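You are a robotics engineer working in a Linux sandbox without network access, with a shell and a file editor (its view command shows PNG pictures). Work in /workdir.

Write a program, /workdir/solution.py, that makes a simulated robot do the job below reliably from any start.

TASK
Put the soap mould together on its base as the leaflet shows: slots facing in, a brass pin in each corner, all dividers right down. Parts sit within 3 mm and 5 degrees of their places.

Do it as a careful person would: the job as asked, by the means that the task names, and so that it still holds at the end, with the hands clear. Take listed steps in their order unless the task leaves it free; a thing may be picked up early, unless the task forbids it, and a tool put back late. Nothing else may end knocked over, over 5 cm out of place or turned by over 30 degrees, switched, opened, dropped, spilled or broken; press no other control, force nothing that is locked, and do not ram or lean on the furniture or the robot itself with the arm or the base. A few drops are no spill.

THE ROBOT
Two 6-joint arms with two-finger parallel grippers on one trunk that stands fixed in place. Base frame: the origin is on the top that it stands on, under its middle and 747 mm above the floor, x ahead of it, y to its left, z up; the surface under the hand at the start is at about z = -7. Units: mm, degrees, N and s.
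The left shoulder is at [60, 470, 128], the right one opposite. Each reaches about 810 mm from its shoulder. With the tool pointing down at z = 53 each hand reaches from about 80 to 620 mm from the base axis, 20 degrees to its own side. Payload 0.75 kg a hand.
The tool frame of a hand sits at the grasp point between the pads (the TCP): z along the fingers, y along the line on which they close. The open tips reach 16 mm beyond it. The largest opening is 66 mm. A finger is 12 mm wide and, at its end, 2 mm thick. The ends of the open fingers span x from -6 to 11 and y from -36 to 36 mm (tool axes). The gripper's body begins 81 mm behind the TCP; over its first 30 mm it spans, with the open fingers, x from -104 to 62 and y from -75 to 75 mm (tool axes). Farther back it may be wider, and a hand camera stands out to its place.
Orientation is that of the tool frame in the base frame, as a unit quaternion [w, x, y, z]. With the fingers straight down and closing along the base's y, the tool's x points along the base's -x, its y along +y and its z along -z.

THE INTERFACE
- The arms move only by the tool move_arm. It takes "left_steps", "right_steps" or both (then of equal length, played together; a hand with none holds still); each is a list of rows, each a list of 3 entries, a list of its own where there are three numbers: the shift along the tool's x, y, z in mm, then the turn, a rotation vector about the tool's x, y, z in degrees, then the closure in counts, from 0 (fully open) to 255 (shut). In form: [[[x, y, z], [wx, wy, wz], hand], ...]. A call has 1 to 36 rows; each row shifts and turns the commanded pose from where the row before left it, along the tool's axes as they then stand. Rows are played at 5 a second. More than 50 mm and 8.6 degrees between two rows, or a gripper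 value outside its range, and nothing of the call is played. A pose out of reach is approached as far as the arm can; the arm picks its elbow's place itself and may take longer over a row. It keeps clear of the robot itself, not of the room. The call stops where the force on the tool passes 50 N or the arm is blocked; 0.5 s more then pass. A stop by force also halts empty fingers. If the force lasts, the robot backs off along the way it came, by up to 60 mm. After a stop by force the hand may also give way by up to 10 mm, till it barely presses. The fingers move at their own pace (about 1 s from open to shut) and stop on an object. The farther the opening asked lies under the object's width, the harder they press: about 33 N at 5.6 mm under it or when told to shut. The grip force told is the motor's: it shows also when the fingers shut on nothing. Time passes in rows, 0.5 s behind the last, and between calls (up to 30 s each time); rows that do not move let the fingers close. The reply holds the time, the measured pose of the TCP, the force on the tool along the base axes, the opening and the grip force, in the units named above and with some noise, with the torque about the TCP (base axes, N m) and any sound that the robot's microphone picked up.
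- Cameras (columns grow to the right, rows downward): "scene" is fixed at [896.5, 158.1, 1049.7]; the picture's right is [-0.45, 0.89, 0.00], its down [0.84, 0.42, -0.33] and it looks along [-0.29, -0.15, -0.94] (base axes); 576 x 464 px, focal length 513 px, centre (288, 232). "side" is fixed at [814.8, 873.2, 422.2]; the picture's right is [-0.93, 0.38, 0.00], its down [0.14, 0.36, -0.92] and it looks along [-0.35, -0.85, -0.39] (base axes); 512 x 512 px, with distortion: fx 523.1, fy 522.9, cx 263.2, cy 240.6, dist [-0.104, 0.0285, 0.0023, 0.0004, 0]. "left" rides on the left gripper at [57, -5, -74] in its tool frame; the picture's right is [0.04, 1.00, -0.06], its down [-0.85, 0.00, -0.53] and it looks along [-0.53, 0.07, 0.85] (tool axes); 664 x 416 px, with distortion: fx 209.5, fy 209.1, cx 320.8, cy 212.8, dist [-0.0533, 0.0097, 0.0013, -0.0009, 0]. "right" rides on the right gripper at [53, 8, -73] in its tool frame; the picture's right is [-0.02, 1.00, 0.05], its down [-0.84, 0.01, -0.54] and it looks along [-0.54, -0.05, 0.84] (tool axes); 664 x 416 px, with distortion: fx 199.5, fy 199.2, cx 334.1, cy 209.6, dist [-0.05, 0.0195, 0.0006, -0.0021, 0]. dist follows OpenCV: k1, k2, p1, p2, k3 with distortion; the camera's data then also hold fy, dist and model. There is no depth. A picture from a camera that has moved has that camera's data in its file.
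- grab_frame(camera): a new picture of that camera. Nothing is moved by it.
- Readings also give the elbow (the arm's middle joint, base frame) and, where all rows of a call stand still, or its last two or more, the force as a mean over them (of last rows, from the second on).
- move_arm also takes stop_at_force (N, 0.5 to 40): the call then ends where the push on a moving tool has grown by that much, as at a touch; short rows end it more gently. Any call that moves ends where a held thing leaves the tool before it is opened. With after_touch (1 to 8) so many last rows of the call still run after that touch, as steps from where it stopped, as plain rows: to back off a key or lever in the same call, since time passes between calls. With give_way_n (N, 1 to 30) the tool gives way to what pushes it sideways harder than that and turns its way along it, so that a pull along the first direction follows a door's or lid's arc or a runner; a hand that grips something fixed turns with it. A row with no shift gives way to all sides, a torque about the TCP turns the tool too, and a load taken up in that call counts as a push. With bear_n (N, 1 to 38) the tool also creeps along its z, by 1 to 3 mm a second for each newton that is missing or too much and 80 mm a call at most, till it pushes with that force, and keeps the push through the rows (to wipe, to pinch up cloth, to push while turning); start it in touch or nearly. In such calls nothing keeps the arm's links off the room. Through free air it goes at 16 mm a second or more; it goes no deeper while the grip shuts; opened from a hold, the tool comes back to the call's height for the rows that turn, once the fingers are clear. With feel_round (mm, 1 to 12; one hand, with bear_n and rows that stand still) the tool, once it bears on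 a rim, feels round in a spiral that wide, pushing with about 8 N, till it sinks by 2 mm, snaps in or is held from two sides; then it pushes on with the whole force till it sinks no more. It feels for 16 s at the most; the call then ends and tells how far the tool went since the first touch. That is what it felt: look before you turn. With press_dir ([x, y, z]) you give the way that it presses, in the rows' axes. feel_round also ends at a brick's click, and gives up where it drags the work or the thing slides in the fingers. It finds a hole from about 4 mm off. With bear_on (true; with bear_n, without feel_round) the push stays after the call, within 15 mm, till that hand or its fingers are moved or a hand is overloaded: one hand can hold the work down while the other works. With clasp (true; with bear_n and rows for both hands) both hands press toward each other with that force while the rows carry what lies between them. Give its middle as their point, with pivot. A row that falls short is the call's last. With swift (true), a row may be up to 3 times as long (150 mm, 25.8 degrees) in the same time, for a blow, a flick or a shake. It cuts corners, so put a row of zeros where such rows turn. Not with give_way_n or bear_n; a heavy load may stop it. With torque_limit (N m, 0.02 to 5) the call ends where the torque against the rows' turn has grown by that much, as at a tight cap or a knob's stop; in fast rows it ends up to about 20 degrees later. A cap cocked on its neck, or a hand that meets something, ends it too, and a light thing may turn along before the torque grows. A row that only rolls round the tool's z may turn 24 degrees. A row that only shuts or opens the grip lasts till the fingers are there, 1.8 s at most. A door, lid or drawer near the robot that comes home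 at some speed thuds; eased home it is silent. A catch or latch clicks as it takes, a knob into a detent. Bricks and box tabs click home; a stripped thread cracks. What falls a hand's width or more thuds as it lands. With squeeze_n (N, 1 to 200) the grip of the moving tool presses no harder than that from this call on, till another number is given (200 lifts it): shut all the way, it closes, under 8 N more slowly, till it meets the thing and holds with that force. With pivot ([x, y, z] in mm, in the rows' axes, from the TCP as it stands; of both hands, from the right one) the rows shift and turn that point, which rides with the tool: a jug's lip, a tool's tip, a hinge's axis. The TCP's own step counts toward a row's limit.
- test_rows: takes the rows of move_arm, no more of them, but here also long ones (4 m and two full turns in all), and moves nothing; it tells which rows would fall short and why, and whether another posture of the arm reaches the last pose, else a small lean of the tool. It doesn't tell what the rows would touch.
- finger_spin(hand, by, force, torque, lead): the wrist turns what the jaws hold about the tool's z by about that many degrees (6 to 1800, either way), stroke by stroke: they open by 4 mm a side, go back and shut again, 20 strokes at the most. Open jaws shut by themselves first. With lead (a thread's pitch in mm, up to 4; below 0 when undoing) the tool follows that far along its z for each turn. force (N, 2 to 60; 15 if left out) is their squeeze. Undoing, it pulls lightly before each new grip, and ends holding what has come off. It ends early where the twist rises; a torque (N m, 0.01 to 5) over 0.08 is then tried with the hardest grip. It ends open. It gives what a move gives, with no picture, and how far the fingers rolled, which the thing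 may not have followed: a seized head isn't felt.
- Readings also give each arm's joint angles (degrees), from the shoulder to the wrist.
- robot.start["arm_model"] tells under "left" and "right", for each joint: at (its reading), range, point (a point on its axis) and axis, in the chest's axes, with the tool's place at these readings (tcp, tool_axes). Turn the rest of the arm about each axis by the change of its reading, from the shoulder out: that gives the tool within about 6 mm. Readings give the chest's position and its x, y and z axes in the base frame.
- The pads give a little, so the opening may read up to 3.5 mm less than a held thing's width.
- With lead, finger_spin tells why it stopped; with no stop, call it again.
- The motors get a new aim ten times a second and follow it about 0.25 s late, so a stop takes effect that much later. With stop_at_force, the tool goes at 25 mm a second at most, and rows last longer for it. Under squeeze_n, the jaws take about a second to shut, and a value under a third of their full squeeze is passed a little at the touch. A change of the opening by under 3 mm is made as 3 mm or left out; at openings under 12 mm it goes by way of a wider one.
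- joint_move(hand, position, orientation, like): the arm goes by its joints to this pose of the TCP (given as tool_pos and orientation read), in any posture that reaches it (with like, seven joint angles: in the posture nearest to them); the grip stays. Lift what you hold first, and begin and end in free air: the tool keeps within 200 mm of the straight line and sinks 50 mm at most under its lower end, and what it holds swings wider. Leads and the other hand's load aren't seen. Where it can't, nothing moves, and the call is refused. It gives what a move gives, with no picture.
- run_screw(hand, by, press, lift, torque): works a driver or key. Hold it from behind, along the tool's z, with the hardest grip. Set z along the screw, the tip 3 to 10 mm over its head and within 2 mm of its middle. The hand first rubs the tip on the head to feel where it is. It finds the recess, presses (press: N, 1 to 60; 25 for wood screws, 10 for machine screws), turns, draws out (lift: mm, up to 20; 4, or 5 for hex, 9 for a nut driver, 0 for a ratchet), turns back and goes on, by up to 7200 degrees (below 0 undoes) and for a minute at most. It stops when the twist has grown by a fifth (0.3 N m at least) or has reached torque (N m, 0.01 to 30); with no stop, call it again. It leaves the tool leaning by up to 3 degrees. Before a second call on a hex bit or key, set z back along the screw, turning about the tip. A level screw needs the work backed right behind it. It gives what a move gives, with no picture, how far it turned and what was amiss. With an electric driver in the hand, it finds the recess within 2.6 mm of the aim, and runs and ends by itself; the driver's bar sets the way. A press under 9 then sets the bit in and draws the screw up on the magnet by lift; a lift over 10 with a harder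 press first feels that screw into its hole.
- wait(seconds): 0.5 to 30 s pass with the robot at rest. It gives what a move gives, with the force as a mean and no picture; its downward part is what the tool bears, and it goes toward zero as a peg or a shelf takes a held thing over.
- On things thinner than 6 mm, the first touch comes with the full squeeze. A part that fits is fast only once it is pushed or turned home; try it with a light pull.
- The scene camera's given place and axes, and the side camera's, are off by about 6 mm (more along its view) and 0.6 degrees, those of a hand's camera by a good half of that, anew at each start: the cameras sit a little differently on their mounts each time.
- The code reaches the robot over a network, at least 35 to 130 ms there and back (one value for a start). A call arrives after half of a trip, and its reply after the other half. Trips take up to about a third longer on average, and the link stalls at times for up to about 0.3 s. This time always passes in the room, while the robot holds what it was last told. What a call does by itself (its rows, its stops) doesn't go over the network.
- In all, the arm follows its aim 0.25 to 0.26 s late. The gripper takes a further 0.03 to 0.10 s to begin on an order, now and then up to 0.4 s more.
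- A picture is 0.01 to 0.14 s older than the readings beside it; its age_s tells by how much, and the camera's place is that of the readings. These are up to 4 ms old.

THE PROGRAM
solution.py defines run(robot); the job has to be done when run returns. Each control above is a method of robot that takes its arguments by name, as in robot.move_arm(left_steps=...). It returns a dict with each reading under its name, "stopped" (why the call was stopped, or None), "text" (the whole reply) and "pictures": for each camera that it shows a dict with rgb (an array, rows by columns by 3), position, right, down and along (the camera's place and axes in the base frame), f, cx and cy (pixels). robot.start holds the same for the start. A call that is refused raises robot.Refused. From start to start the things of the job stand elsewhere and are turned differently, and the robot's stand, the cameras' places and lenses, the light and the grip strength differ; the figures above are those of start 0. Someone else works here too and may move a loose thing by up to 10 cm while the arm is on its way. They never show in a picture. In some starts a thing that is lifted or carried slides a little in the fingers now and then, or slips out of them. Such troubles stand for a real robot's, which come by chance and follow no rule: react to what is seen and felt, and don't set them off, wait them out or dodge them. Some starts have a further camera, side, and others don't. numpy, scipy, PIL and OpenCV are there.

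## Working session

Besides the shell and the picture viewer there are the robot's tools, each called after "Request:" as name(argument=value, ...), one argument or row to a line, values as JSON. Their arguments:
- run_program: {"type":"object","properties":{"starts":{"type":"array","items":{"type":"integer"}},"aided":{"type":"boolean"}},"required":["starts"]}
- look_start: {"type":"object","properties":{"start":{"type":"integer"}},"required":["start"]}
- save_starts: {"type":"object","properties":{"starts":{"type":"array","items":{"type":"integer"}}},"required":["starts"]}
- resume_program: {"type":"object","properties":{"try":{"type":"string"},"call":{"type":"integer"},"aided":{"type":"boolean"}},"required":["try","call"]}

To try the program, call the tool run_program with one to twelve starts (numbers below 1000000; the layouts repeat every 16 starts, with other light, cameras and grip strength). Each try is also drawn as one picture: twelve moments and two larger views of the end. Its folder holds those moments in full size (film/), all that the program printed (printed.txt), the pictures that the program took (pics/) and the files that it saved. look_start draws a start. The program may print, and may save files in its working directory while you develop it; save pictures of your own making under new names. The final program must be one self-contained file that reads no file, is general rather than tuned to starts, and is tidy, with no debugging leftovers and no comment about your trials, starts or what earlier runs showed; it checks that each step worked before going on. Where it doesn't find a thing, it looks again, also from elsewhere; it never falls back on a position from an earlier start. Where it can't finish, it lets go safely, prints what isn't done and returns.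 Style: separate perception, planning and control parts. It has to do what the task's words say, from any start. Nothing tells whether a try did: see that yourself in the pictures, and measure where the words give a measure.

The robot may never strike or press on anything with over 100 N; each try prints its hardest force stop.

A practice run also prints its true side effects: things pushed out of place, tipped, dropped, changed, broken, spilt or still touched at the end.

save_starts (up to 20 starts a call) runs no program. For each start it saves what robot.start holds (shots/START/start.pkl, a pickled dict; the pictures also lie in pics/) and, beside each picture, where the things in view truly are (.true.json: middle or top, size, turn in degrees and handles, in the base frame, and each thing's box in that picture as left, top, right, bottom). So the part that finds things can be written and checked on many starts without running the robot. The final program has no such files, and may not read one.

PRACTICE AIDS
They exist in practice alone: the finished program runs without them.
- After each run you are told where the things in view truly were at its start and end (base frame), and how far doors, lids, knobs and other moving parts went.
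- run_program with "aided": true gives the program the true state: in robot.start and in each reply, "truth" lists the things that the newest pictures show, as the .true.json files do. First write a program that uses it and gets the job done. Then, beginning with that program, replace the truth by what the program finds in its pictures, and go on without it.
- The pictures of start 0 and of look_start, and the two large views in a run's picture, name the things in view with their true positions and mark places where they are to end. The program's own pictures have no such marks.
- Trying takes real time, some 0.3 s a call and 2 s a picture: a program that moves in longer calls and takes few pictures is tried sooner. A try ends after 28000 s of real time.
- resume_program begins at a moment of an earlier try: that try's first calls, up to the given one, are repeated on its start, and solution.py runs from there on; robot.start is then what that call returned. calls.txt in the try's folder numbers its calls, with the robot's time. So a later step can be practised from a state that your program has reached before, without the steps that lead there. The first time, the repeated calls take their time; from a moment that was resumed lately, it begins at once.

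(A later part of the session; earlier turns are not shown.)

```bash
cd /workdir; ls; wc -l src/*.py; cat build.py
```

```text
__pycache__
build.py
crop.py
dev
ed.py
mont.py
pics
runs
shots
solution.py
src
src_016
src_028
src_030
src_031
start0
tr.py
v
   210 src/a_geometry.py
   214 src/b_models.py
   361 src/c_vision.py
   128 src/d_calibration.py
   369 src/e_finding.py
   174 src/f_world.py
   177 src/f_world2.py
   216 src/g_planning.py
   489 src/g_planning2.py
   195 src/h_control.py
   174 src/h_control2.py
   211 src/i_skills.py
   265 src/j_job.py
  3183 total
import glob,sys
# build.py [extra files]: concatenates src/*.py (+ dev add-ons) into solution.py; lib.py always holds the plain program
plain='\n'.join(open(f).read() for f in sorted(glob.glob('/workdir/src/*.py')))
open('/workdir/dev/lib.py','w').write(plain)
open('/workdir/solution.py','w').write('\n'.join([plain]+[open(f).read() for f in sys.argv[1:]]))
```

```bash
cd /workdir; cat src/a_geometry.py src/b_models.py
```

```text
"""Assembles the soap mould: long walls, short walls, corner pins, long divider, cross dividers.

The file has five parts: geometry and part models, perception, planning, control and the job itself.
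Lengths are in mm and angles in degrees.
"""
import copy
import itertools
from collections import Counter, namedtuple
from contextlib import suppress
from dataclasses import dataclass, replace
from functools import cache, cached_property, partial

import cv2
import numpy as np
from scipy.optimize import least_squares
from scipy.spatial import ConvexHull
from scipy.spatial.transform import Rotation

# ======================================================================================================
# Geometry
# ======================================================================================================

UP = np.array([0.0, 0.0, 1.0])


def unit(v):
    v = np.asarray(v, float)
    return v / (np.linalg.norm(v, axis=-1, keepdims=True) + 1e-12)


def frame(rotation, origin=(0, 0, 0)):
    """A pose as a 4 x 4 matrix. Like most helpers here, it also takes whole arrays of them."""
    pose = np.zeros(np.broadcast_shapes(np.shape(rotation)[:-2], np.shape(origin)[:-1]) + (4, 4))
    pose[..., :3, :3], pose[..., :3, 3], pose[..., 3, 3] = rotation, origin, 1
    return pose


def move(vector):
    return frame(np.eye(3), vector)


def shift(x=0.0, y=0.0, z=0.0):
    return move(np.stack(np.broadcast_arrays(x, y, z), -1))


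def turn(axis, degrees):
    """A rotation about the x, y or z axis."""
    i, j = {'x': (1, 2), 'y': (2, 0), 'z': (0, 1)}[axis]
    c, s = np.cos(np.radians(degrees)), np.sin(np.radians(degrees))
    pose = np.tile(np.eye(4), c.shape + (1, 1))
    pose[..., i, i], pose[..., i, j], pose[..., j, i], pose[..., j, j] = c, -s, s, c
    return pose


def inverse(pose):
    return np.linalg.inv(pose)


def apply(pose, points):
    points = np.asarray(points, float)
    origin = pose[..., :3, 3] if points.ndim == 1 else pose[..., None, :3, 3]
    return points @ np.swapaxes(pose[..., :3, :3], -1, -2) + origin


def from_twist(twist):
    twist = np.array(twist, float)
    return frame(Rotation.from_rotvec(twist[..., 3:], degrees=True).as_matrix(), twist[..., :3])


def to_twist(pose):
    return np.concatenate([pose[..., :3, 3], Rotation.from_matrix(pose[..., :3, :3]).as_rotvec(degrees=True)], -1)


def between(start, end, shares):
    """Poses on the straight way from one pose to another."""
    return start @ from_twist(np.multiply.outer(shares, to_twist(inverse(start) @ end)))


def combinations(*values):
    """One flat array for each list of values, together running through all their combinations."""
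    return [a.ravel() for a in np.meshgrid(*values, indexing='ij')]


def in_batches(function, items, size):
    """A function's results for many items, worked out in portions to spare the memory."""
    return np.concatenate([function(batch) for batch in np.array_split(items, max(1, -(-len(items) // size)))])


def length(v):
    return np.linalg.norm(v, axis=-1)


def angle_between(a, b):
    return np.degrees(np.arccos(np.clip(np.sum(unit(a) * unit(b), axis=-1), -1, 1)))


def wrap(degrees, period=360.0):
    return (degrees + period / 2) % period - period / 2


def heading(pose):
    return np.degrees(np.arctan2(pose[..., 1, 0], pose[..., 0, 0]))


def align(a, b):
    """The smallest rotation that takes direction a to direction b."""
    return from_twist(np.r_[0, 0, 0, unit(np.cross(a, b)) * angle_between(a, b)])


WOOD, WHITE, BLUE, RED, BRASS, HOLE, BLACK, PAPER, TABLE = range(9)


class Solid:
    """A convex body between two outlines with equally many corners."""

    def __init__(self, lower, upper, material):
        lower, upper = np.asarray(lower, float), np.asarray(upper, float)
        n = len(lower)
        self.material = material
        self.corners = np.vstack([lower, upper])
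        faces = [[i, (i + 1) % n, (i + 1) % n + n, i + n] for i in range(n)]
        faces += [list(range(n)), list(range(n, 2 * n))]
        middle = self.corners.mean(0)
        planes = []
        for face in faces:
            p = self.corners[face] - self.corners[face].mean(0)
            normal = unit(np.cross(p, np.roll(p, -1, 0)).sum(0))
            normal *= np.sign(normal @ (self.corners[face[0]] - middle))
            planes.append(np.r_[normal, normal @ self.corners[face[0]]])
        self.planes = np.array(planes)
        links = [link for i in range(n) for link in (
            (i, (i + 1) % n, i, n), (i + n, (i + 1) % n + n, i, n + 1), (i, i + n, i, (i - 1) % n))]
        self.edges = np.array([[self.corners[a], self.corners[b], self.planes[f, :3], self.planes[g, :3]]
                               for a, b, f, g in links])


def prism(outline, axis, low, high, material):
    """An outline drawn out along an axis; its coordinates are the two other axes, in order."""
    k = 'xyz'.index(axis)
    outline = np.asarray(outline, float)
    return Solid(np.insert(outline, k, low, 1), np.insert(outline, k, high, 1), material)


def box(x, y, z, material):
    return prism([(x[0], y[0]), (x[1], y[0]), (x[1], y[1]), (x[0], y[1])], 'z', z[0], z[1], material)


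def cone(x, y, z, radii, material, sides=16):
    a = np.arange(sides) * 2 * np.pi / sides
    rings = [np.c_[x + r * np.cos(a), y + r * np.sin(a), np.full(sides, h)] for r, h in zip(radii, z)]
    return Solid(rings[0], rings[1], material)


class Shape:
    """A union of convex solids."""

    def __init__(self, solids, scale=1.0):
        self.solids = [s.corners * scale for s in solids]
        self.planes = np.vstack([s.planes for s in solids]) * [1, 1, 1, scale]
        counts = [len(s.planes) for s in solids]
        self.first = np.cumsum([0] + counts[:-1])
        self.owner = np.repeat(np.arange(len(solids)), counts)
        self.materials = np.array([s.material for s in solids])
        self.edges = np.vstack([s.edges for s in solids]) * np.array([scale, scale, 1, 1])[:, None]
        self.corners = np.vstack(self.solids)
        self.low, self.high = self.corners.min(0), self.corners.max(0)
        self.centre = (self.low + self.high) / 2

    def seen_from(self, eye):
        return self

    @cached_property
    def edge_points(self):
        """Points on the real edges (no seams), with their tangents and the normals on both sides."""
        start, end, first, second = self.edges.transpose(1, 0, 2)
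        counts = np.ceil(np.linalg.norm(end - start, axis=1) / 1.5).astype(int)
        edge = np.repeat(np.arange(len(counts)), counts)
        tangents = (end - start)[edge] / counts[edge, None]
        points = start[edge] + tangents * (np.concatenate([np.arange(n) for n in counts]) + 0.5)[:, None]
        first, second = first[edge], second[edge]
        cosine = (first * second).sum(1, keepdims=True)
        beside = [points + 0.02 * a - 0.04 * unit(b - cosine * a) for a, b in ((first, second), (second, first))]
        a, b, beyond = (self.distance(p) < 0 for p in beside + [points + 0.02 * (first + second)])
        real = ~(a | b) | ((a ^ b) & beyond)
        return points[real], tangents[real], first[real], second[real]

    def cast(self, origin, rays):
        """Which rays hit the shape, and their depth, material and face normal there."""
        with np.errstate(divide='ignore', invalid='ignore'):
            a, b = (self.low - origin) / rays, (self.high - origin) / rays
            leave = np.maximum(a, b).min(1)
            near = np.flatnonzero((np.minimum(a, b).max(1) <= leave) & (leave > 0))
            if not len(near):
                return near, np.zeros(0), near, np.zeros((0, 3))
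            slope = self.planes[:, :3] @ rays[near].T
            t = (self.planes[:, 3] - self.planes[:, :3] @ origin)[:, None] / slope
        entering = np.where(slope < 0, t, -np.inf)
        enter = np.maximum.reduceat(entering, self.first)
        leave = np.minimum.reduceat(np.where(slope >= 0, t, np.inf), self.first)
        enter[~((enter < leave) & (enter > 0))] = np.inf
        solid, depth = enter.argmin(0), enter.min(0)
        face = np.where(self.owner[:, None] == solid, entering, -np.inf).argmax(0)
        hit = np.isfinite(depth)
        return near[hit], depth[hit], self.materials[solid[hit]], self.planes[face[hit], :3]

    def distance(self, points):
        """A lower bound on each point's distance from the shape; negative inside."""
        gaps = self.planes[:, :3] @ points.T - self.planes[:, 3:]
        return np.maximum.reduceat(gaps, self.first).min(0)


# ======================================================================================================
# Models: the mould's parts at their nominal size, the hand and the arm
# ======================================================================================================

BASE, WALL_BOARD, PIN_BOARD, LEAFLET = 'base', 'wall board', 'pin board', 'leaflet'
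LONG_WALL, SHORT_WALL, PIN = 'long wall', 'short wall', 'pin'
LONG_DIVIDER, CROSS_DIVIDER = 'long divider', 'cross divider'
WALLS, DIVIDERS = (LONG_WALL, SHORT_WALL), (LONG_DIVIDER, CROSS_DIVIDER)

# A part's frame lies under its middle, x along it and z up; a wall's slots face +y.
# The frames of the base and the boards lie on the face that the walls stand on.
THICKNESS = {BASE: 32.7, WALL_BOARD: 12.0, PIN_BOARD: 12.0, LEAFLET: 0.0}
SLOTS = 45.2 * np.array([-1.5, -0.5, 0.5, 1.5])
WALL_TOP, LUG_TOP, LINER_TOP = 46.0, 22.5, 5.0
PIN_NECK, PIN_TOP, HEAD_RADIUS = 57.3, 71.0, 9.1
HEAD_MIDDLE = (PIN_NECK + PIN_TOP) / 2
LEAFLET_SLOPE = 63.0
PIN_STOCK = np.array([(95, y, 0.5) for y in (-75, -25, 25, 75)])
CLIPS = (-100, -55, -10, 35), (-47, 47)

# Half the length, half the thickness and the height of each flat part's top face.
SLABS = {LONG_WALL: (112.7, 8, WALL_TOP), SHORT_WALL: (82, 8, WALL_TOP),
         LONG_DIVIDER: (116.2, 2, 40.7), CROSS_DIVIDER: (69.4, 2, 40.5)}

# The places of the parts on the base, as x, y, z and heading, in the leaflet's order.
SEATS = {
    LONG_WALL: [(0, -74, 0.5, 0), (0, 74, 0.5, 180)],
    SHORT_WALL: [(121, 0, 0.8, 90), (-121, 0, 0.8, -90)],
    PIN: [(x, y, WALL_TOP + 1.7 - PIN_NECK, 0) for x in (-121, 121) for y in (-74, 74)],
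    LONG_DIVIDER: [(0, 0, LINER_TOP + 0.5, 0)],
    CROSS_DIVIDER: [(x, 0, LINER_TOP + 1, 90) for x in SLOTS],
}

# How far over its place a part first meets what guides it, and the kind of part that this guide is.
ENTRY = {LONG_WALL: 7.3, SHORT_WALL: LUG_TOP, PIN: 55.0, LONG_DIVIDER: 41.0, CROSS_DIVIDER: 40.5}
GUIDE = {LONG_WALL: None, SHORT_WALL: LONG_WALL, PIN: SHORT_WALL, LONG_DIVIDER: SHORT_WALL, CROSS_DIVIDER: LONG_WALL}


def hole(x, y, z):
    return cone(x, y, (z - 1, z + 0.05), (3.7, 3.7), HOLE, 12)


def comb(half, slots, y, z, mouth, material):
    """The teeth that remain between upright slots with flared mouths."""
    teeth = []
    for a, b in itertools.pairwise([None, *slots, None]):
        left = [(-half, z[1]), (-half, z[0])] if a is None else [
            (a + 4.5, z[1]), (a + 2.6, z[1] - mouth), (a + 2.6, z[0])]
        right = [(half, z[0]), (half, z[1])] if b is None else [
            (b - 2.6, z[0]), (b - 2.6, z[1] - mouth), (b - 4.5, z[1])]
        teeth.append(prism(left + right, 'y', *y, material))
    return teeth


def wall_solids(body, end, slots, lug):
    solids = [box((-body, body), (-8, 4), (0, WALL_TOP), WOOD)] + comb(body, slots, (4, 8), (0, WALL_TOP), 6, WOOD)
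    for k in (1, -1):
        solids += [box((k * body, k * end), (-8, 8), lug, WOOD), hole(k * (end - 8), 0, lug[1])]
    return solids


def base_solids():
    solids = [box((-150, 150), (-100, 100), (2 - THICKNESS[BASE], 0), RED),
              box((-112.5, 112.5), (-65.5, 65.5), (-1, LINER_TOP), WHITE)]
    for k in (1, -1):
        for axis, foot, half in (('x', 83, 141), ('y', 130, 86)):
            rim = [(k * foot, 0), (k * (foot + 11), 0), (k * (foot + 11), 7.3), (k * (foot + 3), 7.3)]
            solids.append(prism(rim, axis, -half, half, RED))
    return solids + [hole(x, y, 0) for x, y, _, _ in SEATS[PIN]]


def leaflet_solids():
    """An A3 sheet that leans back from its foot edge, which runs along x."""
    depth, height = 297 * np.cos(np.radians(LEAFLET_SLOPE)), 297 * np.sin(np.radians(LEAFLET_SLOPE))
    return [prism([(a * depth, a * height), (a * depth + 3, a * height), (b * depth + 3, b * height),
                   (b * depth, b * height)], 'x', -210, 210, PAPER)
            for a, b in itertools.pairwise(np.linspace(0, 1, 15))]


class PinShape(Shape):
    """A pin. Seen from above, only its cap shows, as its sides then mirror what is behind them."""

    def __init__(self, scale):
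        rings = [(0, 1.2), (4, 2.8), (PIN_NECK, 2.8), (PIN_NECK, HEAD_RADIUS), (69.4, HEAD_RADIUS), (PIN_TOP, 7.5)]
        solids = [cone(0, 0, (a, b), (r, s), BRASS) for (a, r), (b, s) in itertools.pairwise(rings) if b > a]
        super().__init__(solids, scale)
        self.cap = Shape(solids[-1:], scale)

    def seen_from(self, eye):
        return self.cap if angle_between(eye - self.cap.centre, UP) < 39 else self


def make_shapes(scale):
    tab = [(-20, 40.5), (20, 40.5), (20, 54.5), (16, 58.5), (-16, 58.5), (-20, 54.5)]
    solids = {
        BASE: base_solids(),
        WALL_BOARD: [box((-135, 135), (-115, 115), (-10.5, 0), BLUE)],
        PIN_BOARD: [box((-125, 125), (-95, 95), (-10.5, 0), BLUE), box((82, 108), (-90, 90), (0, 28.5), BLUE)]
        + [hole(x, y, 28.5) for x, y, _ in PIN_STOCK]
        + [box((x + 3 * k, x + 8 * k), (y - 6, y + 6), (0, 14), BLUE)
           for x, y, k in itertools.product(*CLIPS, (1, -1))],
        LONG_WALL: wall_solids(112.7, 129, SLOTS, (0, LUG_TOP)),
        SHORT_WALL: wall_solids(65.6, 82, [0], (LUG_TOP + 1, WALL_TOP)),
        LONG_DIVIDER: [box((-116.2, 116.2), (-2, 2), (0, 19.5), WHITE)]
        + comb(116.2, SLOTS, (-2, 2), (19.5, 40.7), 4.3, WHITE),
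        CROSS_DIVIDER: [box((k * 2.9, k * 69.4), (-2, 2), (0, 20), WHITE) for k in (1, -1)]
        + [box((-69.4, 69.4), (-2, 2), (20, 40.5), WHITE), prism(tab, 'y', -2, 2, WHITE)],
    }
    shapes = {kind: Shape(pieces, scale) for kind, pieces in solids.items()}
    return {LEAFLET: Shape(leaflet_solids()), PIN: PinShape(scale), **shapes}


FULL_OPENING, EDGEWISE = 66.0, 30.0
FINGERTIP = 14.5
PAD = np.array([3.4, 0.0, 8.5])
POINTING_DOWN = turn('y', 180)

# Balls (x, y, z, radius) that together cover a hand.
SHOULDERS = np.array([(60, 470, 0.2), (60, -470, 0.2)])
HAND_BALLS = np.array([(3.4, 0, 9, 7), (2, 0, -3, 11), (1, 0, -20, 17), (0, 0, -42, 30), (0, 0, -68, 36),
                       (0, 52, -93, 28), (0, -52, -93, 28), (0, 0, -105, 42), (54, 0, -84, 25), (-55, 0, -115, 34),
                       (-92, 0, -112, 28), (0, 0, -145, 44), (0, 0, -195, 44)])


def finger_solids(width, sections):
    """Both fingers, from cross-sections: z, the span in x and the span in y beyond the pad."""
    def ring(side, z, x, y):
        return [(x[i], side * (width / 2 + y[j]), z) for i, j in ((0, 0), (1, 0), (1, 1), (0, 1))]
    return [Solid(ring(side, *a), ring(side, *b), BLACK) for side in (1, -1) for a, b in itertools.pairwise(sections)]


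@cache
def fingertip_shape(width):
    """The straight-edged ends of the fingers."""
    return Shape(finger_solids(width, [(FINGERTIP, (-1.5, 8.3), (-0.5, 0.7)), (-40, (-19.6, 19.6), (4, 23.5))]))


def whole_fingers(width):
    return finger_solids(width, [(FINGERTIP, (-1.5, 8.3), (0, 1.5)), (-22, (-14, 16), (2, 16.5)),
                                 (-36, (-25, 26), (2, 23)), (-50, (-25, 26), (2, 27)), (-81, (-18, 18), (0, 32))])


def palm_solids():
    """The rail, the camera, the bracket across from it and the wrist."""
    rail = [(-20, -75), (20, -75), (33, -40), (33, 40), (20, 75), (-20, 75), (-33, 40), (-33, -40)]
    return [prism(rail, 'z', -106, -81, BLACK),
            prism([(30, -81), (44, -66), (66, -66), (74, -86), (60, -102), (30, -106)], 'y', -20, 20, BLACK),
            prism([(-30, -88), (-104, -93), (-116, -118), (-70, -148), (-30, -140)], 'y', -23, 23, BLACK),
            cone(0, 0, (-225, -100), (42, 42), BLACK, 8)]


@cache
def hand_shape(width):
    return Shape(whole_fingers(width) + palm_solids())


def skin(solids, spacing):
    """Points spread over the faces of convex solids."""
    points = []
    for solid in solids:
        lower, upper = np.split(solid.corners, 2)
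        hubs = [np.broadcast_to(ring.mean(0), ring.shape) for ring in (lower, upper)]
        for a, b in itertools.pairwise([hubs[0], lower, upper, hubs[1]]):
            for ring in np.linspace(a, b, int(2 * length(b - a).max() / spacing) + 2):
                points += [np.linspace(p, q, int(2 * length(q - p) / spacing) + 2)
                           for p, q in zip(ring, np.roll(ring, 1, 0))]
    points = np.vstack([solid.corners for solid in solids] + points)
    return points[np.unique(np.floor(points / spacing), axis=0, return_index=True)[1]]


class Linkage:
    """The kinematics of one arm."""

    UPPER_ARM, FOREARM, HAND, CRANK = 305.9, 300.0, 199.7, 11.3

    def __init__(self, shoulder):
        self.shoulder = np.asarray(shoulder, float)

    def frames(self, joints):
        """The frames behind the six joints; the last is the tool's."""
        q = np.moveaxis(joints, -1, 0)
        links = [move(self.shoulder) @ turn('z', q[0]), turn('y', q[1] + self.CRANK),
                 shift(z=self.UPPER_ARM) @ turn('y', q[2] - self.CRANK), shift(z=self.FOREARM) @ turn('z', q[3]),
                 turn('y', q[4]), turn('z', q[5]) @ shift(z=self.HAND)]
        return list(itertools.accumulate(links, np.matmul))

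    def tool(self, joints):
        return self.frames(joints)[-1]

    def jacobian(self, joints):
        """The tool's shift and turn for one degree of each joint."""
        frames = np.array(self.frames(joints))
        axes = frames[np.arange(6), :3, [2, 1, 1, 2, 1, 2]]
        return np.hstack([np.radians(np.cross(axes, frames[-1, :3, 3] - frames[:, :3, 3])), axes]).T

    def wrist(self, tool):
        """Where the wrist is, seen from the shoulder."""
        return tool[..., :3, 3] - self.HAND * tool[..., :3, 2] - self.shoulder

    def joints(self, tool):
        """The joint angles for a tool pose; out of reach, the arm comes out straight."""
        x, y, z = np.moveaxis(self.wrist(tool), -1, 0)
        a, b = self.UPPER_ARM, self.FOREARM
        swing = np.arctan2(y, x)
        bend = np.arccos(np.clip((x * x + y * y + z * z - a * a - b * b) / (2 * a * b), -1, 1))
        lean = np.arctan2(np.hypot(x, y), z) - np.arctan2(b * np.sin(bend), a + b * np.cos(bend))
        cs, ss, cp, sp = (f(angle)[..., None] for angle in (swing, lean + bend) for f in (np.cos, np.sin))
        outward = cs * tool[..., 0, :3] + ss * tool[..., 1, :3]
        across = cs * tool[..., 1, :3] - ss * tool[..., 0, :3]
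        under, along = cp * outward - sp * tool[..., 2, :3], sp * outward + cp * tool[..., 2, :3]
        angles = [swing, lean, bend, np.arctan2(across[..., 2], under[..., 2]),
                  np.arccos(np.clip(along[..., 2], -1, 1)), np.arctan2(along[..., 1], -along[..., 0])]
        return np.degrees(np.stack(angles, -1)) + [0, -self.CRANK, self.CRANK, 0, 0, 0]
```

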